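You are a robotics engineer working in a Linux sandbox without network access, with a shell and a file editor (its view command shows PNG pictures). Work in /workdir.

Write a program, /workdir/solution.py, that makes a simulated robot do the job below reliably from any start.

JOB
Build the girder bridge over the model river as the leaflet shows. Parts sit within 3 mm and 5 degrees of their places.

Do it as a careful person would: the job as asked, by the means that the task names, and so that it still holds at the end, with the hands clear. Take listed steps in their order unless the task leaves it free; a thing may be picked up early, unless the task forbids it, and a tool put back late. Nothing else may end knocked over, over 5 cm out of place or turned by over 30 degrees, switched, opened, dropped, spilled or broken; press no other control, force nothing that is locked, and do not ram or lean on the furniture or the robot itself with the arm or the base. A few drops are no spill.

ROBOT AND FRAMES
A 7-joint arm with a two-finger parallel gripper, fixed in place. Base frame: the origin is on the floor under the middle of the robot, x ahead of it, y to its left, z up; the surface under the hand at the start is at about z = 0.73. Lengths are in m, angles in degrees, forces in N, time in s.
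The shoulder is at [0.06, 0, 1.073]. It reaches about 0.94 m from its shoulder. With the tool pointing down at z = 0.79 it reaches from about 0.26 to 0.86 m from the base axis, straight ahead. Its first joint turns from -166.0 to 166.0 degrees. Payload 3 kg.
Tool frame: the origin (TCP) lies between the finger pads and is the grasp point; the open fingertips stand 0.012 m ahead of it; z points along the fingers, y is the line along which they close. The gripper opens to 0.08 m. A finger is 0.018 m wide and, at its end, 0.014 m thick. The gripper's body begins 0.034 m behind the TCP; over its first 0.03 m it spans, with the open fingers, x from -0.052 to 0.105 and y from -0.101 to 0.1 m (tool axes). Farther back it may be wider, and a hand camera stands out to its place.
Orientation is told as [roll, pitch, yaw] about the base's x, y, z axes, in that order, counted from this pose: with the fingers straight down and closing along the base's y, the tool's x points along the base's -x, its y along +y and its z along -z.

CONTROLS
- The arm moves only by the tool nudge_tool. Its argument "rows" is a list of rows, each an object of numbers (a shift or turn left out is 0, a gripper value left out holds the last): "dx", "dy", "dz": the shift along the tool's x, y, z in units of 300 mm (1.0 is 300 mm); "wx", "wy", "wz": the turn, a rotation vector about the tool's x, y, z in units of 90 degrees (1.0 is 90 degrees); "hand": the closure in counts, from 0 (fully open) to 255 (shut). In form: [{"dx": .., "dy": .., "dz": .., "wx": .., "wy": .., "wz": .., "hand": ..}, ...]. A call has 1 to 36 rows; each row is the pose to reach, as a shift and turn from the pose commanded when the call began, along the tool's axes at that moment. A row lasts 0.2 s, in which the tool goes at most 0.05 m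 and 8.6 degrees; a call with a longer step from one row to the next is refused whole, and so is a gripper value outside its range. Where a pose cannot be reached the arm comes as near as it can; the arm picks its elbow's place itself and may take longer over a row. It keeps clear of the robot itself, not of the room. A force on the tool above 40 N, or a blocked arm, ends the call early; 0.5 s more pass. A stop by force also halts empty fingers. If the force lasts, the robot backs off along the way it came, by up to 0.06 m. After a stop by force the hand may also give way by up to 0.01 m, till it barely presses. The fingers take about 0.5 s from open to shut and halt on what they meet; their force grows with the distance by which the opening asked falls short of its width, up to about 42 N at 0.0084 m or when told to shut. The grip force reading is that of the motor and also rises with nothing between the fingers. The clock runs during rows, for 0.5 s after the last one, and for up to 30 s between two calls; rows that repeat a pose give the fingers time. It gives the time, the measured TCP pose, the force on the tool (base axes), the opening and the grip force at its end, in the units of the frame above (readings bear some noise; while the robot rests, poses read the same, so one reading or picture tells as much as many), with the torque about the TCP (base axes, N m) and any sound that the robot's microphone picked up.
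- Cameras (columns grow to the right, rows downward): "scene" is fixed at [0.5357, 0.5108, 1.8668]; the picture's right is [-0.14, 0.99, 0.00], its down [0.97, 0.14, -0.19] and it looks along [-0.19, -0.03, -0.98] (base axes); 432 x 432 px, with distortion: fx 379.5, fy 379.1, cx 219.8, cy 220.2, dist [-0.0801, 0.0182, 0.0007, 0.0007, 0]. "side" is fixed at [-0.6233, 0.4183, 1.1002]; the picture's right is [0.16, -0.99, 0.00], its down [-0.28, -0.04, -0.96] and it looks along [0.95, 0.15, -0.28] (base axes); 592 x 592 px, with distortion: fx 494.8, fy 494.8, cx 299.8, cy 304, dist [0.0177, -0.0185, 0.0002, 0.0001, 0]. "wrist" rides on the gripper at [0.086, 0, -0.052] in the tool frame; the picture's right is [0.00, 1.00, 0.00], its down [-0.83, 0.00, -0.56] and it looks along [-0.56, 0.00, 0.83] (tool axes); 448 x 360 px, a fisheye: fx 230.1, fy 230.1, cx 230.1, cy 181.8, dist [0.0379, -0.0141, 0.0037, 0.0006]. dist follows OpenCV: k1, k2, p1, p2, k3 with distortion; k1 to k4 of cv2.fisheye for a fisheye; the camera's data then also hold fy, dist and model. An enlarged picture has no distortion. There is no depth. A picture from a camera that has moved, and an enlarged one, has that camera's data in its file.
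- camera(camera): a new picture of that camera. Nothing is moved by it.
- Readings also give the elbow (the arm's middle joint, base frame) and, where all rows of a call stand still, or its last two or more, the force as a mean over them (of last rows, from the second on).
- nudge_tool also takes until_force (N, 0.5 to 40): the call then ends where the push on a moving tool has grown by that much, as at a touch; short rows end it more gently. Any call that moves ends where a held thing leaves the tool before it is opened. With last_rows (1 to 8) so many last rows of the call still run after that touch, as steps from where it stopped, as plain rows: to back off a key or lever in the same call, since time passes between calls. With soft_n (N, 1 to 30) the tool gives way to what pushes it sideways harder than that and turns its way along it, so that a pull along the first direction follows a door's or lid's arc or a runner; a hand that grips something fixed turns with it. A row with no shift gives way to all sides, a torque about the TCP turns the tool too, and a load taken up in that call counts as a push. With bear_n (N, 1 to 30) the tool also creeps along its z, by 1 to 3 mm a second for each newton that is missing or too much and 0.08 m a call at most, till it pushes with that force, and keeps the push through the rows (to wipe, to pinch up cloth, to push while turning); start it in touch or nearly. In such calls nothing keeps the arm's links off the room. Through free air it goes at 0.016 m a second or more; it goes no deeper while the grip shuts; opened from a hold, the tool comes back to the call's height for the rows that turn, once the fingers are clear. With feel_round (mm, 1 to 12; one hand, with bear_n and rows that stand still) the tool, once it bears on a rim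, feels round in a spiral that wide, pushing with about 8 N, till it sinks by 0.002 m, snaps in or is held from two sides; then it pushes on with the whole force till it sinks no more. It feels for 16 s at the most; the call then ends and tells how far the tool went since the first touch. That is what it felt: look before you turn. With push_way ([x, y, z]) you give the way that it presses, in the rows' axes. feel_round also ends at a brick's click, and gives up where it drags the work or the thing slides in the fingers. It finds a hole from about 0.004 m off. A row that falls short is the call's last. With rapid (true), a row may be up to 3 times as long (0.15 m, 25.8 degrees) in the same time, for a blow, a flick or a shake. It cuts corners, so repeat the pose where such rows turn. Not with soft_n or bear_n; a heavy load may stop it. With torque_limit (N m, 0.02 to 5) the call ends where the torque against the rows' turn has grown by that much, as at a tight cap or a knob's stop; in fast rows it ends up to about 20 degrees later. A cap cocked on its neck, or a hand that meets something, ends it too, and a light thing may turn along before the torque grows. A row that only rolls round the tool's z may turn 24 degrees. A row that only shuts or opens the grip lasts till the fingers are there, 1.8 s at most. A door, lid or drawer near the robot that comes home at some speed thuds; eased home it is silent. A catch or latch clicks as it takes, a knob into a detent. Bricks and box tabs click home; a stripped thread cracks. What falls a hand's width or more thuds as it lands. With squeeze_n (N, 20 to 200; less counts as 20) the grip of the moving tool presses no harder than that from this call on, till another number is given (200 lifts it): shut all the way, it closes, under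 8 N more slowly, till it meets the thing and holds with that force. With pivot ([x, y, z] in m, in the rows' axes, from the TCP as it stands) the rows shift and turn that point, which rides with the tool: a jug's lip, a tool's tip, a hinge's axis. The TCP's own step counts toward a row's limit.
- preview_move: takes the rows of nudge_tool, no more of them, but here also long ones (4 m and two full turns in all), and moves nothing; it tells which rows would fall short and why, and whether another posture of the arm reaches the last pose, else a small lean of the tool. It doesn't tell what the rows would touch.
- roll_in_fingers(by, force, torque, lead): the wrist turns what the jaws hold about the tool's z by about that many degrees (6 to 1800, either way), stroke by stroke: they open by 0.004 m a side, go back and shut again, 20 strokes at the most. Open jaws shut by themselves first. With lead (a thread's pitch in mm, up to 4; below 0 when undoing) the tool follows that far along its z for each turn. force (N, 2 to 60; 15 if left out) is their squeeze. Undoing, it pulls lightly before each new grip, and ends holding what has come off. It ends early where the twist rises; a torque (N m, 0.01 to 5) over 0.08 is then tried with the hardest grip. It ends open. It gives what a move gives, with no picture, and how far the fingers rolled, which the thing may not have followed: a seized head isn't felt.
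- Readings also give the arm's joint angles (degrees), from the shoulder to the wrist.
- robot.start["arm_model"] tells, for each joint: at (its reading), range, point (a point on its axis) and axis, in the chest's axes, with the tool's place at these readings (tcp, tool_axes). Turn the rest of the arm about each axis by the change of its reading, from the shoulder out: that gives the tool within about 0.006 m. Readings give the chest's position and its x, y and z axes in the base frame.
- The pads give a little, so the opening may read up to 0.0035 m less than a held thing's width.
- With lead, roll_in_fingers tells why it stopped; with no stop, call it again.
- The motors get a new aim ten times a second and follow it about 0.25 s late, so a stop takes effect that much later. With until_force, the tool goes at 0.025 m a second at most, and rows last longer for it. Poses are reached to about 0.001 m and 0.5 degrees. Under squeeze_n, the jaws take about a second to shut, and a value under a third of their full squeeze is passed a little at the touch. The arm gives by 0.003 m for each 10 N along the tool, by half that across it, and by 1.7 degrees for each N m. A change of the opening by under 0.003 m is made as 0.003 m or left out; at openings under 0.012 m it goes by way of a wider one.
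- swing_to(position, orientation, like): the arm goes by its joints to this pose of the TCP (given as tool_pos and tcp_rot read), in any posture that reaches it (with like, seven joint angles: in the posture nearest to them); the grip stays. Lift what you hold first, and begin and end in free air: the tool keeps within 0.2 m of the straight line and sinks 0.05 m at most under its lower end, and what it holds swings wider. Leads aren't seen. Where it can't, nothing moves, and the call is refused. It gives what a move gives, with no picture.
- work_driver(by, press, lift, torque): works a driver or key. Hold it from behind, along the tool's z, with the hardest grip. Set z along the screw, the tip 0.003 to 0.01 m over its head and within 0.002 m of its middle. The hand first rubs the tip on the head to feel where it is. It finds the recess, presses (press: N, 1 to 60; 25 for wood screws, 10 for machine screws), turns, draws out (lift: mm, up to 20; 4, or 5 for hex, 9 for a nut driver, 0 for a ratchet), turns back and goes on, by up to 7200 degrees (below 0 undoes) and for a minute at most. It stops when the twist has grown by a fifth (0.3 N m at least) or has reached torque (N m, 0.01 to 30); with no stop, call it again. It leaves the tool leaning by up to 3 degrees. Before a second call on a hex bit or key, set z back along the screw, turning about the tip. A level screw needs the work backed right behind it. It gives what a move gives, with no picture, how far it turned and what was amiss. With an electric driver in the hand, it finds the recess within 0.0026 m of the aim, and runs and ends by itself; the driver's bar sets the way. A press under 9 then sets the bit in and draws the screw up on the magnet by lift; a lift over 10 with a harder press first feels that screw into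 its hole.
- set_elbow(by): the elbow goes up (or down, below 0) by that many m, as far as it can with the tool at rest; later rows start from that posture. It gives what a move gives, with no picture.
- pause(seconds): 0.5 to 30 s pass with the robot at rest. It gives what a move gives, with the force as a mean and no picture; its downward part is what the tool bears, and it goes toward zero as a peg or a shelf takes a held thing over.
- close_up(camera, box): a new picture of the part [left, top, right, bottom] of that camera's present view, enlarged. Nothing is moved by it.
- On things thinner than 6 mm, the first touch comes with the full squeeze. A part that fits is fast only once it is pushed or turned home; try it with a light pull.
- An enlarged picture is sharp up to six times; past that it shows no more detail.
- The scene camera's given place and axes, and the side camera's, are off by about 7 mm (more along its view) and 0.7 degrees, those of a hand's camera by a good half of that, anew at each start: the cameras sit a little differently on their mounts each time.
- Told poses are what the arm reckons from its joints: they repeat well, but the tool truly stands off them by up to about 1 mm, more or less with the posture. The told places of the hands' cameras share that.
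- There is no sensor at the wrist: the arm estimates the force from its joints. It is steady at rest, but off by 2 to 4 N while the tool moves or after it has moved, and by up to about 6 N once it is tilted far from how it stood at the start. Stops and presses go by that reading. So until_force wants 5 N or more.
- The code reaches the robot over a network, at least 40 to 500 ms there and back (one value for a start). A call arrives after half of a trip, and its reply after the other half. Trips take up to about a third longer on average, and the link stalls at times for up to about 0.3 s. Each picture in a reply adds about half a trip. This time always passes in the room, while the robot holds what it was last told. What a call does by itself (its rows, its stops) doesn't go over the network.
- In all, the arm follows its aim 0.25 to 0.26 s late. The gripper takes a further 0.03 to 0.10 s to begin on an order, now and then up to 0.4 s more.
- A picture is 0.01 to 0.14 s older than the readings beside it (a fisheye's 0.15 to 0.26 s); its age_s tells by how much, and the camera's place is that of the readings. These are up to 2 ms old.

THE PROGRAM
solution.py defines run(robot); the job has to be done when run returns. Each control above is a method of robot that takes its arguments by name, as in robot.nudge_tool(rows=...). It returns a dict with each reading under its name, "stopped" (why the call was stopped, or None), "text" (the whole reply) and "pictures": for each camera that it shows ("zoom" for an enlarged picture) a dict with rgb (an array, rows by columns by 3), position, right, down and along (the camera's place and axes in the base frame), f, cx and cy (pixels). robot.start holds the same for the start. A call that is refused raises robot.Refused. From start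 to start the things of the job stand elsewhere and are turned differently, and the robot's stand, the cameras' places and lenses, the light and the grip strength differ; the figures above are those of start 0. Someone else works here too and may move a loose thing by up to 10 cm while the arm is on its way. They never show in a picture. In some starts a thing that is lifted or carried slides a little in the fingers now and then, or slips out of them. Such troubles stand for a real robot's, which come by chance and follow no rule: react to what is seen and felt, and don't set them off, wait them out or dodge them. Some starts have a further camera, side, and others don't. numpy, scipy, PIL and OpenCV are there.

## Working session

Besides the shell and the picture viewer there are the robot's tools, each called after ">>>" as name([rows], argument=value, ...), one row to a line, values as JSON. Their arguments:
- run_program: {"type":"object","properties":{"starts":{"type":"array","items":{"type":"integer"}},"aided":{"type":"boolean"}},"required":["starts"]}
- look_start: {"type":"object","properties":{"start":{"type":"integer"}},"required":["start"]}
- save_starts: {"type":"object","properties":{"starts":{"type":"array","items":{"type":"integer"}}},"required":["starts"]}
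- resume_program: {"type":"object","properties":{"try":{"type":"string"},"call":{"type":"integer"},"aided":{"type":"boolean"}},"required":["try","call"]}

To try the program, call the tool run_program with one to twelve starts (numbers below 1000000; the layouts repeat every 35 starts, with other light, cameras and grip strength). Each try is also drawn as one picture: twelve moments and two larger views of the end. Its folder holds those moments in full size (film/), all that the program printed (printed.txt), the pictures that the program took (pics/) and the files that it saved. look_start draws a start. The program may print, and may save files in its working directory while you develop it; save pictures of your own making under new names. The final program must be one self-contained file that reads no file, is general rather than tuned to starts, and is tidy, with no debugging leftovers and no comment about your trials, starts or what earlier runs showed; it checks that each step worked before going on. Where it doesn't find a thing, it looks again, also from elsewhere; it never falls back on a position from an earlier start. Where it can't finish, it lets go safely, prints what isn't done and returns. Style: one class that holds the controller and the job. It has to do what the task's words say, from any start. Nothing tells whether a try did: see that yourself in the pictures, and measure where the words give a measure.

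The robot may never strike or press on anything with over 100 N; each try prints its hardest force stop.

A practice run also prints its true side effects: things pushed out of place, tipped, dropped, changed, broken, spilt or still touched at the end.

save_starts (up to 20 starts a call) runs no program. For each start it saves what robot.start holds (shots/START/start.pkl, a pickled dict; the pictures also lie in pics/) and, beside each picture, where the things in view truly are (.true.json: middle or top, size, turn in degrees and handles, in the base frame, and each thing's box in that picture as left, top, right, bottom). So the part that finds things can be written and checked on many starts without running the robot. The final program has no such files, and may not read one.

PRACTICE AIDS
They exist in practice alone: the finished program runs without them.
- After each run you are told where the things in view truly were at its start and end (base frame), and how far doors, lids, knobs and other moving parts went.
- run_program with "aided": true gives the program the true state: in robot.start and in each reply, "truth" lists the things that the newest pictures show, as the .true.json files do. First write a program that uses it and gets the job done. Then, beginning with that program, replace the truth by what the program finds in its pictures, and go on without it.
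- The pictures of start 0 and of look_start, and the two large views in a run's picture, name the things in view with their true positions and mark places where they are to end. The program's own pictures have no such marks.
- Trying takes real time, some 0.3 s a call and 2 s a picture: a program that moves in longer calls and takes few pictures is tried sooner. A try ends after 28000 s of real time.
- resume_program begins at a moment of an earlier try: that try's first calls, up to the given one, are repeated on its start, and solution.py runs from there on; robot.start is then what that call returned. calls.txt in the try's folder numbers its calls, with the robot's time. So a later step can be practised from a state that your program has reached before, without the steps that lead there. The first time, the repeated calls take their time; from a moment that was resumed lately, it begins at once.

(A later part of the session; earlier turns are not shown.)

```bash
cd /workdir && sed -n 1,380p src/e_main.py
```

```text
# ---------------------------------------------------------------- the job

def across(x, z):
    return shift(x, 0, z) @ turn(Z, 90)


# The leaflet's steps: each part with its place on the base and the depth to which it engages.
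STEPS = [Record(shape=shape, place=place, depth=depth) for shape, places, depth in (
    (PIER, [across(x, 15) for x in (-85, 85)], 9),
    (CAP, [across(x, 61) for x in (-85, 85)], 9),
    (GIRDER, [shift(0, y, 65) for y in (-30, 30)], 13),
    (BEAM, [across(x, 90) for x in (-96, 96, -32, 32)], 13),
    (TRACK, [shift(0, 0, 99)], 11),
    (RAILING, [shift(0, y, 100) for y in (-45, 45)], 10)) for place in places]
KINDS = (PIER, CAP, GIRDER, BEAM, TRACK, RAILING)
HALF_TURNS = (np.eye(4), turn(Z, 180))
HOLDERS = {GIRDER.name: shift(0, 116, 8), RAILING.name: shift(0, 74, 9)}

# Parts of the wrist camera's view.
WIDE, MIDDLE, NEAR = [30, 10, 430, 300], [110, 10, 350, 250], [70, 10, 390, 290]

SAFE_LEVEL = TABLE + 75
TOPS = TABLE + np.array([0.4, 8.4, 15.4])
TOUCH = 7.0
MOST_TROUBLES = 14

# Ways for a part to lie: its roll, its pitch and the height of its lowest point over the table.
EVERYDAY_RESTS = [(0, 0, 6), (90, 0, 4), (12, 0, 1), (0, 12, 1)]
FALLEN_RESTS = [*product(range(0, 181, 30), (0, 15, -15, 40, -40), (2, 15)), (0, 90, 6), (0, 70, 4), (90, 70, 4)]
PERCHED_RESTS = [*product(range(0, 181, 45), (0, 15, -15), range(30, 121, 15)),
                 *product(range(0, 181, 45), (35, -35, 60, -60), (15, 35, 60))]


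def board_under(girder):
    """The board that holds a girder along its far side."""
    options = [levelled(girder) @ half @ shift(y=-116) for half in HALF_TURNS]
    return min(options, key=lambda pose: np.linalg.norm(pose[:3, 3] - SHOULDER))


def settled(shape, pose):
    """The pose of a part made level on the top that it seems to rest on, or None if it doesn't."""
    up = np.round(pose[2, :3])
    height = apply(pose, shape.middle)[2] - abs(up) @ (shape.high - shape.middle)
    level = min(TOPS, key=lambda top: abs(top - height))
    if abs(level - height) > 3.5 or unit(up) @ pose[2, :3] < np.cos(np.radians(3.5)) or abs(up).sum() != 1:
        return None
    middle = frame(apply(pose, shape.middle))
    return middle @ shift(z=level - height) @ turn(np.degrees(np.cross(pose[:3, :3] @ up, Z))) @ inv(middle) @ pose


def squared(pose, grasp):
    """A part's pose in the tool's frame once the jaws have squared and centred it."""
    pose = turn(np.degrees(np.cross(pose[:3, :3] @ np.round(grasp[:3, 1]), Y))) @ pose
    return shift(y=-apply(pose, grasp[:3, 3])[1]) @ pose


class BridgeBuilder:
    """Moves the arm, keeps track of where everything is, and builds the bridge."""

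    def __init__(self, robot):
        self.robot = robot
        self.offset = np.eye(4)
        self.note(robot.start)
        self.camera_on_hand = inv(self.tool) @ camera_of(robot.start['pictures']['wrist'])
        self.mount = np.eye(4)
        self.base = None
        self.boards, self.room_things = [], [(TABLE_TOP, shift(z=TABLE))]
        self.loose, self.built, self.pending = [], [], list(STEPS)
        self.held = None
        self.focus = self.tool
        self.failed_grasps = []
        self.chance = np.random.default_rng(0)

    # ------------------------------------------------------------ what is known

    def note(self, reply):
        axes = Rotation.from_euler('xyz', reply['tcp_rot'], degrees=True).as_matrix() @ TOOL_DOWN
        self.tool = frame(np.multiply(reply['tool_pos'], 1000), axes) @ self.offset
        self.opening = reply['width'] * 1000
        self.joints = np.array(reply['joint angles'])
        return reply

    def bridge(self):
        if self.base is None:
            return []
        return [(BASE, self.base)] + [(step.shape, self.base @ step.place) for step in self.built]

    def fixtures(self):
        return self.bridge() + [(BOARD, pose) for pose in self.boards]

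    def things(self, but=None):
        """Everything on the table, as (shape, pose) pairs."""
        return self.fixtures() + [(part.shape, part.pose) for part in without(self.loose, but)]

    def obstacles(self, but=None):
        return boxes_of(self.things(but) + self.room_things)

    def missing(self, shape, score=0.0):
        """How many parts of a kind are still needed, and not found with at least this score."""
        return (sum(step.shape is shape for step in self.pending)
                - sum(part.shape is shape and part.score >= score for part in self.loose))

    def missing_kinds(self):
        return [shape for shape in KINDS if self.missing(shape, 0.48) > 0]

    def holders(self, shape):
        return [board @ HOLDERS[shape.name] for board in self.boards if shape.name in HOLDERS]

    def seats(self, shape):
        """The places where a part of this kind reaches into a holder or into the bridge."""
        return self.holders(shape) + [self.base @ step.place for step in self.pending if step.shape is shape]

    def load(self, tool):
        return [(self.held.shape, tool @ self.held.pose)] if self.held else []

    # ------------------------------------------------------------ moving

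    def follow(self, poses, opening=None, **options):
        """Moves the tool through the poses; gives the reason if it was stopped."""
        stopped = None
        while poses and not stopped:
            rows, poses = rows_of(self.tool, poses[:24]), poses[24:]
            if opening is not None:
                rows[0]['hand'] = float(np.clip(255 * (1 - opening / 80), 0, 255))
            stopped = self.note(self.robot.nudge_tool(rows=rows, **options))['stopped']
            if poses and np.any(np.greater(gap(self.tool, poses[0]), (49, 8.5))):
                poses = blend(self.tool, poses[0]) + poses[1:]
        if self.held and (self.opening < 2.5 or 'left the tool' in (stopped or '')):
            name, self.held, self.focus = self.held.shape.name, None, self.tool
            raise RuntimeError(f'the {name} has slipped from the fingers')
        return stopped

    def go(self, poses, opening=None):
        """A move through free air, which has to arrive."""
        stopped = self.follow(poses + poses[-1:], opening)
        if abs(self.joints[2]) > 30 and not stopped and not strain(self.tool):
            self.note(self.robot.set_elbow(by=0.1))
        if not stopped and 3 < gap(self.tool, poses[-1])[0] < 30:
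            stopped = self.follow(blend(self.tool, poses[-1], 15, 4) + poses[-1:])
        distance, angle = gap(self.tool, poses[-1])
        if stopped or distance > 5 or angle > 3:
            raise RuntimeError(stopped or 'the arm fell short of its aim')

    def feel_to(self, tool):
        """A slow move that ends at a touch; gives the height that was left to go."""
        self.follow(blend(self.tool, tool, 10, 2), until_force=TOUCH)
        return self.tool[2, 3] - tool[2, 3]

    def lowest(self, tool):
        """The height of the lowest point of the hand and of what it holds."""
        centres, axes, halves = boxes_of([(make_hand(self.opening), tool)] + self.load(tool))
        return (centres[:, 2] - (abs(axes[:, 2]) * halves).sum(1)).min()

    def above(self, tool, level=SAFE_LEVEL):
        """The tool pose raised until nothing of the hand or its load is below the level."""
        return raised(tool, max(level - self.lowest(tool), 0))

    def headroom(self, tool, hand, obstacles):
        """How much the tool has to be raised to pass over the things, and what room it lacks even then."""
        margin = 12 + self.held.shape.high[0] / 10 if self.held else 0
        least = max((TABLE + 22 + margin if self.held else SAFE_LEVEL) - self.lowest(tool), 0)
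        options = []
        for height in least + np.arange(0, 260, 8):
            pose = raised(tool, height)
            spare = room(hand, [pose], obstacles) - (8 if self.held else 15)
            if self.held:
                spare = min(spare, clearance(boxes_of(self.load(pose)), obstacles).min() - margin)
            options.append((height, max(-spare, 0)))
            if spare >= 0:
                break
        return min(options, key=lambda option: option[0] / 40 + option[1])

    def untangle(self):
        """Turns a wrist that has flipped over back again, high above the table."""
        self.follow(blend(self.tool, self.above(self.tool, TABLE + 170), 20))
        for share in (0.8, 0):
            roll, twist = share * self.joints[4], share * (self.joints[6] + 45) - 45
            goal = np.array([heading(self.base[:3, 3] - SHOULDER), -30, 0, 150, roll, 45, twist])
            steps = np.linspace(self.joints, goal, int(abs(goal - self.joints).sum() / 6) + 2)
            self.follow([tool_by_joints(self.robot.start['arm_model'], joints) for joints in steps])

    def travel(self, goal, opening=None):
        """Goes to a pose, or as little above it as the things allow, on a low way that clears them."""
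        if abs(self.joints[4]) > 115:
            self.untangle()
        obstacles, hand = self.obstacles(), make_hand(round(max(self.opening, opening or 0)))
        routes = []
        for late in (0, 1, -1):
            poses = [self.tool] + [within_reach(pose) for pose in blend(self.tool, goal, 32, 7.5, late)]
            heights, lacks = np.array([self.headroom(pose, hand, obstacles) for pose in poses]).T
            routes.append((lacks.max() + lacks.mean(), poses, heights))
            if lacks.max() < 2:
                break
        _, poses, heights = min(routes, key=lambda route: route[0])
        rank = np.arange(len(poses))
        ramps = heights - 25 * np.maximum(abs(rank - rank[:, None]) - 1, 0)
        corners = [raised(pose, height) for pose, height in zip(poses, ramps.max(1))]
        corners = [self.tool, corners[0], *corners, raised(poses[-1], heights[-1])]
        self.go([pose for start, end in zip(corners, corners[1:]) for pose in blend(start, end)], opening)

    def reachable(self, tools):
        """Asks the arm whether it could pass through these poses in turn."""
        poses = [pose for start, end in zip([self.tool] + tools, tools) for pose in blend(start, end, 400, 60)]
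        return not self.robot.preview_move(rows=rows_of(self.tool, poses)).get('would fall short')

    # ------------------------------------------------------------ looking

    def photograph(self, box):
        view = make_view(self.robot.close_up(camera='wrist', box=box)['pictures']['zoom'], self.mount)
        reading, self.tool = self.tool @ inv(self.offset), view.told @ inv(self.camera_on_hand)
        self.offset = inv(reading) @ self.tool
        view.hand = [(make_hand(self.opening, with_camera=False), self.tool)]
        return view

    def magnify(self, point):
        """A much enlarged picture of a point, from where the hand is."""
        lens, ray = self.robot.start['pictures']['wrist'], unit(apply(inv(self.tool @ self.camera_on_hand), point))
        pixel = (lens['cx'], lens['cy']) + lens['f'] * np.arccos(ray[2]) * unit(ray[:2])
        middle = np.clip(pixel, 65, np.subtract(lens['rgb'].shape[1::-1], 65)).astype(int)
        return self.photograph([*(middle - 65).tolist(), *(middle + 65).tolist()])

    def best_viewpoint(self, options):
        """Out of (cost, tool pose) pairs, the cheapest pose that the arm can reach."""
        for cost, tool in sorted(options, key=lambda option: option[0])[:8]:
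            if cost < 25 and self.reachable([tool]):
                return tool
        raise RuntimeError('the camera cannot be brought to look there')

    def look(self, target, distance, twist=0, lean=0, apart=0):
        """Pictures a point from above: by choice with this twist and lean, and this far from the last viewpoint."""
        obstacles, options = self.obstacles(), []
        for turned, leaned in product((0, 30, -30, 60, -60, 100, -100, 140, -140, 180), (0, 12, -12, 24, -24, 36, 48)):
            axes = (tool_at(np.r_[target, twist + turned, 0, 0, 0]) @ turn(Y, 21 - lean - leaned))[:3, :3]
            tool = frame(target - axes @ (CAMERA + distance * unit(np.array([-0.385, 0, 1]))), axes)
            cramped = max(20 - room(make_hand(80), [tool], obstacles), 0) + max(SAFE_LEVEL - self.lowest(tool), 0)
            alike = max(apart - np.linalg.norm(apply(tool, CAMERA) - apply(self.tool, CAMERA)), 0)
            options.append((strain(tool) + cramped + alike / 15 + abs(turned) / 100 + abs(leaned) / 12, tool))
        self.travel(self.best_viewpoint(options), 80)
        return self.photograph(MIDDLE)

    def look_twice(self, point, distance=400):
        target = np.r_[point[:2], TABLE]
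        return [self.look(target, distance, lean=22), self.look(target, distance, apart=0.35 * distance)]

    def look_aside(self, tool, opening=None):
        """A close picture of the place of a grasp, from an angle that shows the flank of the part."""
        obstacles, hand = self.obstacles(), make_hand(80)
        options = []
        for roll, pitch, yaw in product((28, -28), (0, 12, -12, 24, -24), (0, 30, -30)):
            pose = within_reach(self.above(backed(tool @ turn(tool[2, :3], yaw) @ turn(Y, pitch) @ turn(X, roll), 85)))
            options.append((strain(pose) + (abs(pitch) + abs(yaw)) / 20 - room(hand, [pose], obstacles) / 10, pose))
        self.travel(self.best_viewpoint(options), opening)
        return self.photograph(NEAR)

    def look_closely(self, tool, opening=None):
        """Two close pictures of the place of a grasp: from the side, then along the fingers."""
        aside = self.look_aside(tool, opening)
        self.travel(self.above(backed(tool, 55)))
        return [aside, self.photograph(NEAR)]

    def overlook(self, point, farthest):
        """A wide picture from high up, taken on the way from the shoulder to a point."""
        toward = (point - SHOULDER) * (1, 1, 0)
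        spot = SHOULDER + unit(toward) * min(max(np.linalg.norm(toward) - 20, 400), farthest)
        self.travel(self.above(tool_at(np.r_[spot, 0, 0, 8, 0]), TABLE + 330), 80)
        return self.photograph(WIDE)

    def glances(self, view):
        """A picture, and then as many more to the left and the right as are asked for."""
        ahead = self.tool[:3, 3] - SHOULDER
        yield view
        for angle in (0, 30, -30, 60, -60):
            yield self.overlook(SHOULDER + apply(turn(Z, angle), ahead), 450)

    def find_base(self, first):
        for view in self.glances(first):
            for found in detect([view], BASE, [shift(z=TABLE)], self.tool[:3, 3], 700, 5, doubt=(20, 20, 8, 1, 1, 10)):
                if found.score > (0.2 if self.built else 0.4):
                    halves = [levelled(found.pose) @ half for half in HALF_TURNS]
                    return min(halves, key=lambda pose: gap(pose, self.tool if self.base is None else self.base)[1])
        raise RuntimeError('the base is nowhere to be seen')

    def find_leaflet(self, view):
        """The leaflet, which leans away from the robot, or None."""
        for found in detect([view], LEAFLET, [shift(z=TABLE) @ LEAFLET_LEAN], self.tool[:3, 3], 800, 8,
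                            doubt=(30, 30, 15, 0.5, 0.5, 10)):
            if found.score > 0.3 and found.pose[:2, 1] @ (found.pose[:3, 3] - SHOULDER)[:2] > 0:
                return levelled(found.pose) @ LEAFLET_LEAN
        return None

    def find_boards(self, first):
        """Finds the two boards by the girders that stand along their far sides."""
        for view in self.glances(first):
            for girder in detect([view], GIRDER, [shift(z=TABLE + 8)], self.base[:3, 3], 600, 4, 6, LYING):
                board = board_under(girder.pose)
                if girder.score > 0.15 and all(gap(board, pose)[0] > 250 for pose in self.boards + [self.base]):
                    self.boards.append(board)
            if len(self.boards) >= 2:
                break
        self.boards = sorted(self.boards[:2], key=lambda pose: -heading(pose[:3, 3] - SHOULDER))

    def survey(self):
        """Finds the base, the leaflet, the boards, the wall and the parts."""
        size = len(self.robot.start['pictures']['scene']['rgb'])
        scene = make_view(self.robot.close_up(camera='scene', box=[0, 0, size, size])['pictures']['zoom'])
        leaflet = self.find_leaflet(scene)
        self.base = self.find_base(scene)
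        overview = self.overlook(self.base[:3, 3], 600)
        self.base = self.find_base(overview)
        leaflet = self.find_leaflet(overview) if leaflet is None else leaflet
        if leaflet is not None:
            self.room_things.append((LEAFLET, fit(LEAFLET, leaflet, [overview], (15, 15, 1, 0.5, 0.5, 1.5), 15).pose))
        self.calibrate(overview)
        self.find_boards(overview)
        surveyed = [self.survey_board(index) for index in range(len(self.boards))]
        kinds = self.missing_kinds()
        for views, centre in surveyed:
            self.take_stock(views, centre, 260, kinds, EVERYDAY_RESTS)

    def calibrate(self, overview):
        """Learns how the camera truly sits on the hand, from views of the base with the wrist turned."""
        views = [overview]
        for twist, lean in ((50, 15), (-45, -10), (-135, 20)):
            views.append(self.look(apply(self.base, BASE.middle), 250, twist, lean))
            for view in views:
                view.camera = view.told @ self.mount
            result = fit(BASE, levelled(self.base), views, ON_TABLE, 8, mount_doubt=(4, 4, 6, 0.5, 0.5, 0.5))
            self.base, self.mount = result.pose, result.mount
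        if result.match < 0.3:
            raise RuntimeError('the base looks different from view to view')

    def survey_board(self, index):
        """Measures a board, what stands in its holders and the wall beside it; gives the pictures and their centre."""
        board = self.boards[index]
        centre = apply(board, np.array([0, -30, 0]))
        views = self.look_twice(centre)
        for girder in detect(views, GIRDER, [shift(z=TABLE + 8)], apply(board, 116 * Y), 50, count=1)[:1]:
            board = board_under(girder.pose)
        board = self.boards[index] = fit(BOARD, board, views, (1, 1, 0.3, 0.1, 0.1, 0.3), 1.5).pose
        wall = find_wall(self.photograph(WIDE), board, np.sign(board[:3, 0] @ (board[:3, 3] - self.base[:3, 3])))
        if wall is not None:
            self.room_things.append((WALL, wall))
        self.take_stock(views, centre, 260)
        return views, centre

    def take_stock(self, views, centre, reach, kinds=(), rests=()):
        """Brings the list of loose parts up to date with pictures of the things around a centre."""
        fixtures, found = self.fixtures(), []
        for part in self.loose:
            again = best_fit(part.shape, [part.pose], views, UNMOVED, others=fixtures)
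            found.append(again if np.linalg.norm(part.pose[:2, 3] - centre[:2]) < reach and again.count > 60 else part)
        for shape, holder in [(shape, holder) for shape in KINDS for holder in self.holders(shape)]:
            part = best_fit(shape, [holder], views, UNMOVED, others=fixtures)
            if part.score > 0.2 and part.count > 150:
                part.score, part.merit = part.score + 0.3, part.merit + 0.05
                found.append(part)
        for shape in kinds:
            poses = [resting(shape, roll, pitch, TABLE + height) for roll, pitch, height in rests]
            fits = detect(views, shape, poses, centre, reach, others=fixtures)
            found += [polish(one, views, fixtures) for one in fits[:3]] + fits[3:]
        for step in self.pending[:2] if kinds else []:
            starts = [self.base @ step.place @ shift(x, 0, 3) for x in (0, 9, -9, 18, -18)]
            found.append(best_fit(step.shape, starts, views, LYING, (2, 5), others=fixtures))
        self.loose = []
        for part in sorted(found, key=lambda part: -part.merit):
            contact = clearance(boxes_of([(part.shape, part.pose)]), self.obstacles()).min()
            sunk = any(gap(part.pose, seat)[0] < 10 for seat in self.seats(part.shape))
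            if part.score > 0.26 and self.missing(part.shape) > 0 and (sunk or -4.5 < contact < 5) and all(
                    gap(part.pose, other.pose)[0] > 8 for other in self.loose if other.shape is part.shape):
                self.loose.append(part)

    def search(self, shape):
        """Looks for a part that is missing: where the hand last worked, then all over the table."""
        toward = self.base[:3, 3] - SHOULDER
        spots = [pose[:3, 3] for pose in [self.focus, *self.boards, self.base]]
        for spot in spots + [SHOULDER + apply(turn(Z, angle), toward) for angle in (25, -25, 55, -55)]:
            self.rescan(spot, 200)
            if any(part.shape is shape for part in self.loose):
                return
        raise RuntimeError(f'no {shape.name} is to be seen')
```

```bash
cd /workdir && sed -n 380,750p src/e_main.py
```

```text
        raise RuntimeError(f'no {shape.name} is to be seen')

    def rescan(self, spot, reach):
        """Looks again at the things around a spot, where parts may have come to lie in any way."""
        views = self.look_twice(spot, 340)
        from_bridge = np.linalg.norm(spot[:2] - self.base[:2, 3])
        if from_bridge < 240:
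            self.inspect(views if from_bridge < 60 else self.look_twice(self.base[:3, 3], 340))
        self.take_stock(views, spot, reach)
        for rests in (EVERYDAY_RESTS, FALLEN_RESTS, PERCHED_RESTS)[:3 if from_bridge < 240 else 2]:
            self.take_stock(views, spot, reach, self.missing_kinds(), rests)

    def check_base(self, views):
        """Measures where the base stands, by all that is built on it."""
        whole = assembly([(BASE, np.eye(4))] + [(step.shape, step.place) for step in self.built])
        starts = [(0, 0, 0, 1.5), (0, 0, 0, 4), (2.5, 0, 0, 2), (-2.5, 0, 0, 2), (0, 2.5, 0, 2), (0, -2.5, 0, 2),
                  (0, 0, 1, 2), (0, 0, -1, 2)]
        result = max((fit(whole, levelled(self.base) @ shift(x, y) @ turn(Z, angle), views, ON_TABLE, spread,
                          others=self.load(self.tool)) for x, y, angle, spread in starts), key=lambda one: one.match)
        if result.match > 0.3:
            self.base = result.pose
        return result.match > 0.3

    def misfit(self, step, views):
        """How far a part is from the place of this step, as a share of what is allowed; nan if the place isn't seen."""
        expected = self.base @ step.place
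        others = [thing for thing in self.bridge() if gap(thing[1], expected)[0] > 1]
        slips = [(0, 0, 0), (0, 4, 0), (0, 4, 2.5), (0, 4, -2.5)] + [(x, 2, 0) for x in (6, -6, 12, -12, 18, -18)]
        starts = [expected @ shift(x, 0, z) @ turn(Y, pitch) for x, z, pitch in slips]
        result = best_fit(step.shape, starts, views, (2, 2, 2, 2, 2, 2), axes=expected, others=others)
        if result.count < 60:
            return np.nan
        if result.match < (0.3 if result.colour > 0.3 else 0.5):
            return np.inf
        errors = apply(result.pose, step.shape.vertices) - apply(expected, step.shape.vertices)
        return max(np.linalg.norm(errors, axis=2).max() / 4.2, np.linalg.norm(errors.mean((0, 1))) / 2.8)

    def judge(self, step, views):
        """The misfit of a step's part. Where it seems only a little amiss, a close look decides."""
        misfit = self.misfit(step, views)
        if 1 < misfit < 2.5:
            tools = [self.base @ step.place @ half @ frame(Z * step.shape.high, TOOL_DOWN) for half in HALF_TURNS]
            views = self.look_closely(min(tools, key=lambda tool: strain(tool) + gap(tool, self.tool)[1] / 90))
            self.check_base(views)
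            misfit = self.misfit(step, views)
        return misfit

    def inspect(self, views):
        """Checks the base and the parts that nothing covers; those that don't sit right are to be built in again."""
        if not self.check_base(views):
            self.base = self.find_base(self.overlook(self.base[:3, 3], 600))
            self.check_base(views)
        uppermost = max(self.built, key=lambda step: step.place[2, 3], default=None)
        for step in self.built:
            if (step.shape is uppermost.shape or step.shape is TRACK) and self.judge(step, views) > 1:
                self.built = without(self.built, step)
        self.pending = [step for step in STEPS if all(step is not done for done in self.built)]
        if self.pending and self.judge(self.pending[0], views) < 1:
            self.built.append(self.pending.pop(0))

    # ------------------------------------------------------------ planning

    def plans(self, part, goals, options, extras=0):
        """Grasps, out of these options, that take a part from where it lies to one of the goals; the best first."""
        if not goals or not options:
            return []
        around, elsewhere = self.obstacles(), self.obstacles(part)
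        grasp_costs, widths, poses = options
        picks, drops = part.pose @ poses, np.array(goals)[:, None] @ poses
        turning = abs(twist_of(picks) - twist_of(self.tool)) + abs(twist_of(picks) - twist_of(drops))
        tried = sum(abs(picks - tool)[:, :3].dot([40, 40, 40, 1]).sum(1) < 20 for tool in self.failed_grasps)
        at_pick, at_drop = (np.maximum(strain(tools), strain(backed(tools, 55))) for tools in (picks, drops))
        costs = grasp_costs + 3 * tried + at_pick + at_drop + turning / 600 + np.reshape(extras, (-1, 1))
        slack = shift(z=1.3 if part.shape is TRACK else 0)

        @cache
        def fingers_room(k):
            between_jaws = picks[k, None, :3, 3], picks[k, None, :3, :3], np.array([[PAD_HALF, widths[k] / 2, 10]])
            if clearance(between_jaws, elsewhere)[0] < -1:
                return -np.inf, None
            return max((min(room(make_hand(widths[k] + 2 * side), [picks[k], backed(picks[k], 30)], around), 0) - loss,
                        widths[k] + 2 * side) for side, loss in ((7, 0), (3.5, 0.3)) if widths[k] + 2 * side <= 80)

        plans, limit, tries = [], 25 + np.min(extras) / 2, 0
        for index in np.argsort(costs, axis=None):
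            goal, k = divmod(index, len(poses))
            if costs[goal, k] > limit or tries > 800:
                break
            spare, opening = fingers_room(k)
            if spare > -3:
                drop, tries = slack @ drops[goal, k], tries + 1
                tight = min(room(make_hand(widths[k] + 6), [drop, backed(drop, 30)], elsewhere), 0)
                if tight > -3:
                    plans.append(Record(cost=costs[goal, k] - spare - tight, part=part, goal=goals[goal], step=None,
                                        rough=False, grasp=poses[k], width=widths[k], opening=opening))
                    limit = min(limit, plans[-1].cost + 0.7)
        return sorted(plans, key=lambda plan: plan.cost)

    def berths(self, part, attitudes):
        """Free places, on the boards or between them, where a part can rest with one of these rolls and pitches."""
        shape, obstacles = part.shape, self.obstacles(part)
        if shape.name in HOLDERS and attitudes == [(0, 0)]:
            poses = [holder @ half for holder in self.holders(shape) for half in HALF_TURNS]
            return [pose for pose in poses if all(gap(pose, other.pose)[0] > 20 for other in self.loose)]
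        post = make_solid([block(25, 25, (3, 100))])
        spots = [board @ shift(x, y, 8) for board in self.boards for x in (-70, 0, 70) for y in (-100, -50, 0)]
        spots.sort(key=lambda spot: gap(spot, part.pose)[0] / 20 + np.linalg.norm(spot[:3, 3] - SHOULDER) / 10
                   - clearance(boxes_of([(post, spot)]), obstacles, 80).min())
        if len(self.boards) == 2:
            spots.insert(0, frame(np.mean([apply(board, -115 * Y) for board in self.boards], axis=0)))
        rests = [resting(shape, *attitude, 0.4) for attitude in attitudes]
        poses = (spot @ turn(Z, angle) @ rest for spot in spots for angle in range(0, 360, 30) for rest in rests)

        def fit_for_it(pose):
            # A long, thin part that stands on its end may topple, and must then still come to lie on a board.
            if slender(shape) and abs(pose[2, 0]) > 0.9:
                toppled = apply(pose, shape.middle + np.outer((1, -1), 140 * Y))
                on_boards = [(abs(apply(inv(board), toppled))[:, :2] < 165).all(1) for board in self.boards]
                if not np.any(on_boards, axis=0).all() or np.linalg.norm(toppled - SHOULDER, axis=1).max() > 800:
                    return False
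            return clearance(boxes_of([(shape, shift(z=12) @ pose)]), obstacles).min() > 11

        return list(islice(filter(fit_for_it, poses), 36 * len(rests)))

    def plans_by_berth(self, part, goals, roll):
        """Grasps that put a part down where it can be taken to a goal: upright, or on its end if it has fallen."""
        berths = self.berths(part, [(0, 90), (0, -90)] if roll else [(0, 0)])
        lying, upright, onward = part.pose, grasps(part.shape, 0), []
        for part.pose in berths:
            onward.append(min((plan.cost for plan in self.plans(part, goals, upright)), default=np.inf))
        part.pose = lying
        return self.plans(part, berths, grasps(part.shape, roll), np.add(onward, 3))

    def plans_to_clear(self, part):
        """Grasps that merely take a part, as it lies, to a free place: any one, so that a second try differs."""
        roll, plans = roll_of(part.pose), []
        berths = self.berths(part, [(roll, 0)])
        extras = 10 + self.chance.random(len(berths))
        for angle in range(int(round(roll / 15)) * 15 - 30, int(round(roll / 15)) * 15 + 31, 15):
            plans += self.plans(part, berths, grasps(part.shape, angle), extras + abs(angle - roll) / 15)
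        for plan in plans:
            plan.rough = True
        return plans

    def plan_for(self, part, step):
        """The next transfer of a part on its way into the bridge, or None."""
        goals = [self.base @ step.place @ half for half in HALF_TURNS]
        roll = 0 if abs(part.pose[2, 0]) > 0.9 else 90 * round(roll_of(part.pose) / 90)
        plans = [] if roll else self.plans(part, goals, grasps(part.shape, 0))
        for plan in plans:
            plan.step = step
        if all(plan.cost > 8 for plan in plans):
            plans += self.plans_by_berth(part, goals, roll)
        if all(plan.cost > 18 for plan in plans) and (not plans or settled(part.shape, part.pose) is None):
            plans += self.plans_to_clear(part)
        for plan in sorted(plans, key=lambda plan: plan.cost + 8 * plan.rough)[:10]:
            pick, drop = part.pose @ plan.grasp, plan.goal @ plan.grasp
            if self.reachable([backed(pick, 55), pick, raised(pick, 100), raised(drop, 50), drop, backed(drop, 55)]):
                return plan
        return None

    # ------------------------------------------------------------ handling

    def locate(self, part, views):
        """Corrects a loose part's pose from close pictures; tells whether it is still there."""
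        shape, others = part.shape, self.things(part)
        steps = [(0, 0), (0, 3), (0, -3)] + [(x, 0) for x in (4.5, -4.5, 9, -9, 18, -18)]
        best = best_fit(shape, [part.pose @ shift(*step) for step in steps], views, LYING, others=others)
        if slender(shape) and best.match < 0.6:
            # From afar, it is easily taken for one that lies the other way round.
            rival = best_fit(shape, [swung(shape, best.pose, 180 * X)], views, LYING, (2, 4), others=others)
            best = rival if rival.merit > 1.3 * abs(best.merit) else best
        latest = fit(shape, best.pose, views[-1:], UNMOVED, 0.5, others=others)
        if best.count < 100 or best.match < (0.35 if best.colour > 0.3 else 0.55) or latest.match < 0.33:
            return False
        part.pose, level = best.pose, settled(shape, best.pose)
        if level is not None:
            result = fit(shape, level, views, (5, 5, 0.3, 0.1, 0.1, 5), 1.5, others=others)
            if result.support > 0.9 * best.support:
                part.pose = result.pose
        return True

    def approach(self, step):
        """Brings the open hand over a part for this step; gives the plan for it."""
        parts = sorted((part for part in self.loose if part.shape is step.shape),
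                       key=lambda part: gap(part.pose, self.base @ step.place)[0] / 2000 - part.pose[2, 2])
        for part in parts:
            self.focus = part.pose
            for _ in range(4):
                plan, expected = self.plan_for(part, step), part.pose
                if plan is None:
                    break
                if not self.locate(part, self.look_closely(expected @ plan.grasp, plan.opening)):
                    self.failed_grasps.append(expected @ plan.grasp)
                    raise RuntimeError(f'the {part.shape.name} is not where it was')
                if max(gap(expected, part.pose)) < 4:
                    return plan
        raise RuntimeError(f'there is no way to grip the {step.shape.name}')

    def pick(self, plan):
        part = plan.part
        tool = part.pose @ plan.grasp
        self.go(blend(self.tool, backed(tool, 45)))
        self.failed_grasps.append(tool)
        if self.feel_to(tool) > 2.5:
            raise RuntimeError(f'the fingers met something beside the {part.shape.name}')
        self.follow([self.tool] * 2, 0, squeeze_n=40)
        if self.opening < 2.5 or not (plan.rough or -4 < self.opening - plan.width < 2.5):
            raise RuntimeError(f'the fingers did not close on the {part.shape.name}')
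        self.failed_grasps.pop()
        self.loose, pose = without(self.loose, part), inv(self.tool) @ part.pose
        self.held = Record(shape=part.shape, pose=pose if plan.rough else squared(pose, plan.grasp), rough=plan.rough,
                           grip=plan.grasp[:3, 3], origin=part.pose)
        self.go(blend(self.tool, raised(self.tool, 22), 8))

    def check_hold(self, view):
        """Measures how the held part sits in the fingers, where it may have slid; tells whether it could."""
        held = self.held
        if held.shape is RAILING and abs(held.pose[1, 1]) > 0.99:
            # From above, a railing's bars show only how it lies sideways; a slide shows on the face of its end.
            pose = fit(RAILING, self.tool @ held.pose, [view], (0.01, 1, 0.01, 0.4, 0.01, 0.4), 1.2, self.tool).pose
            hold, near_end = inv(self.tool) @ pose, RAILING.middle + X * RAILING.high * np.sign(held.pose[0, 0])
            view = self.magnify(apply(pose, near_end))
            best = fit_held(RAILING_ENDS, hold, self.tool, [view])
        else:
            best = fit_held(held.shape, held.pose, self.tool, [view])
        if best.match < 0.42:
            return False
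        # The jaws centre what they hold, which shows where their middle truly is.
        aside = shift(y=apply(inv(self.tool) @ best.pose, held.grip)[1] * (abs(held.pose[1, 1]) > 0.99))
        self.tool, self.offset = self.tool @ aside, self.offset @ aside
        self.camera_on_hand = inv(aside) @ self.camera_on_hand
        held.pose = inv(self.tool) @ best.pose
        return True

    def let_go(self):
        """Opens the fingers as wide as there is room for, and draws them back."""
        obstacles, self.held, away = self.obstacles(), None, backed(self.tool, 55)
        openings = [min(round(self.opening) + play, 80) for play in (7, 12, 20)]
        opening = max(openings, key=lambda width: min(room(make_hand(width), [self.tool], obstacles), 0) + width / 50)
        self.follow([self.tool] * 2, opening)
        self.go(blend(self.tool, away, 14))

    def build_in(self, step, goal):
        """Lowers the held part into its place, lets go, and checks that it sits right."""
        place, self.focus = inv(self.base) @ goal, goal

        def aim(height):
            return shift(z=height) @ self.base @ place @ inv(self.held.pose)

        def measure():
            view = self.photograph(NEAR)
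            if not self.check_hold(view):
                raise RuntimeError(f'the {step.shape.name} cannot be made out in the fingers')
            return self.check_base([view])

        def seated():
            if self.tool[2, 3] - aim(0)[2, 3] < 2.1:
                return True
            measure()
            distance, angle = gap(self.tool @ self.held.pose, self.base @ place)
            return distance < 3.6 and angle < 1.5

        def feel_round():
            self.follow([self.tool] * 3, bear_n=9, feel_round=2, push_way=(-self.tool[2, :3]).tolist())
            return seated()

        self.travel(aim(step.depth + 10))
        if not measure():
            raise RuntimeError('the base is not where it was')
        for attempt in range(4):
            for _ in range(3):
                self.feel_to(aim(step.depth + 4))
                measure()
                distance, angle = gap(self.tool, aim(step.depth + 4))
                if distance < 1.5 and angle < 0.7:
                    break
            self.follow([aim(step.depth + 2)] * 2)
            self.feel_to(aim(0.6))
            if seated() or (attempt and feel_round()):
                break
            self.go(blend(self.tool, shift(z=step.depth + 2) @ self.tool, 8))
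        else:
            raise RuntimeError(f'the {step.shape.name} does not go home')
        tool = self.tool
        self.let_go()
        self.built.append(self.pending.pop(0))
        views = [self.photograph(NEAR), self.look_aside(tool)]
        if not (self.check_base(views) and self.judge(step, views) < 1):
            raise RuntimeError(f'the {step.shape.name} does not seem to sit right')

    def set_down(self, goal):
        """Puts the held part down on a board: by sight as far as it shows, then by touch."""
        self.focus = goal
        self.travel(goal @ inv(self.held.pose))
        for height in (18, 6):
            seen = not self.held.rough and self.check_hold(self.photograph(NEAR))
            tool = goal @ inv(self.held.pose)
            self.feel_to(shift(z=height) @ tool)
        self.feel_to(shift(z=-4 if seen else -12) @ tool)
        part = Record(shape=self.held.shape, pose=self.tool @ self.held.pose, score=0.5, merit=0.1)
        self.let_go()
        self.loose.append(part)
        return seen

    def free_hand(self):
        """Puts down what the hand holds, opens it and takes it up, clear of everything."""
        if self.held:
            self.follow(blend(self.tool, raised(self.tool, 15), 8))
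            part = Record(shape=self.held.shape, pose=self.tool @ self.held.pose)
            berths = self.berths(part, [(90 * round(roll_of(part.pose) / 90), 0)])
            plans = self.plans(part, berths, [np.zeros(1), [self.opening], inv(self.held.pose)[None]])
            self.set_down(plans[0].goal if plans else self.held.origin)
        elif self.opening > 2.5:
            self.follow([self.tool] * 2, self.opening + 7)
        self.follow(blend(self.tool, self.above(self.tool, TABLE + 170), 20))
        if strain(self.tool) > 1:
            self.follow(blend(self.tool, frame(0.2 * (SHOULDER - self.tool[:3, 3])) @ self.tool))

    def recover(self, thorough):
        """After a mishap: frees the hand and looks at the place where it happened, if need be at all the rest too."""
        mishap, holding = self.focus, self.held is not None
        self.free_hand()
        for pose in self.boards * thorough + [self.focus] * holding + [mishap]:
            self.rescan(pose[:3, 3], 200)

    def advance(self):
        """Takes the next part one transfer nearer to its place."""
        step = self.pending[0]
        if not any(part.shape is step.shape for part in self.loose):
            return self.search(step.shape)
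        plan = self.approach(step)
        self.pick(plan)
        if plan.step:
            self.build_in(step, plan.goal)
        elif not self.set_down(plan.goal):
            self.rescan(plan.goal[:3, 3], 200)
        if not self.pending:
            self.inspect(self.look_twice(self.base[:3, 3], 340))

    def build(self):
        amiss, troubles = False, []
        for _ in range(6 * len(STEPS)):
            try:
                if amiss:
                    self.recover(thorough=troubles.count(len(self.built)) % 3 == 0)
                else:
                    self.advance()
                amiss = False
            except (RuntimeError, self.robot.Refused) as trouble:
                amiss = True
                troubles.append(len(self.built))
                print(f'Trouble: {trouble}.')
            if len(troubles) > MOST_TROUBLES or not (self.pending or amiss):
                break

    def run(self):
        for stage in (lambda: (self.survey(), self.build()), self.free_hand):
            try:
                stage()
            except (RuntimeError, self.robot.Refused) as trouble:
                print(f'Stopped: {trouble}.')
        print('Not built in: ' + ', '.join(step.shape.name for step in self.pending) if self.pending
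              else 'The bridge is built.')


def run(robot):
    BridgeBuilder(robot).run()
```

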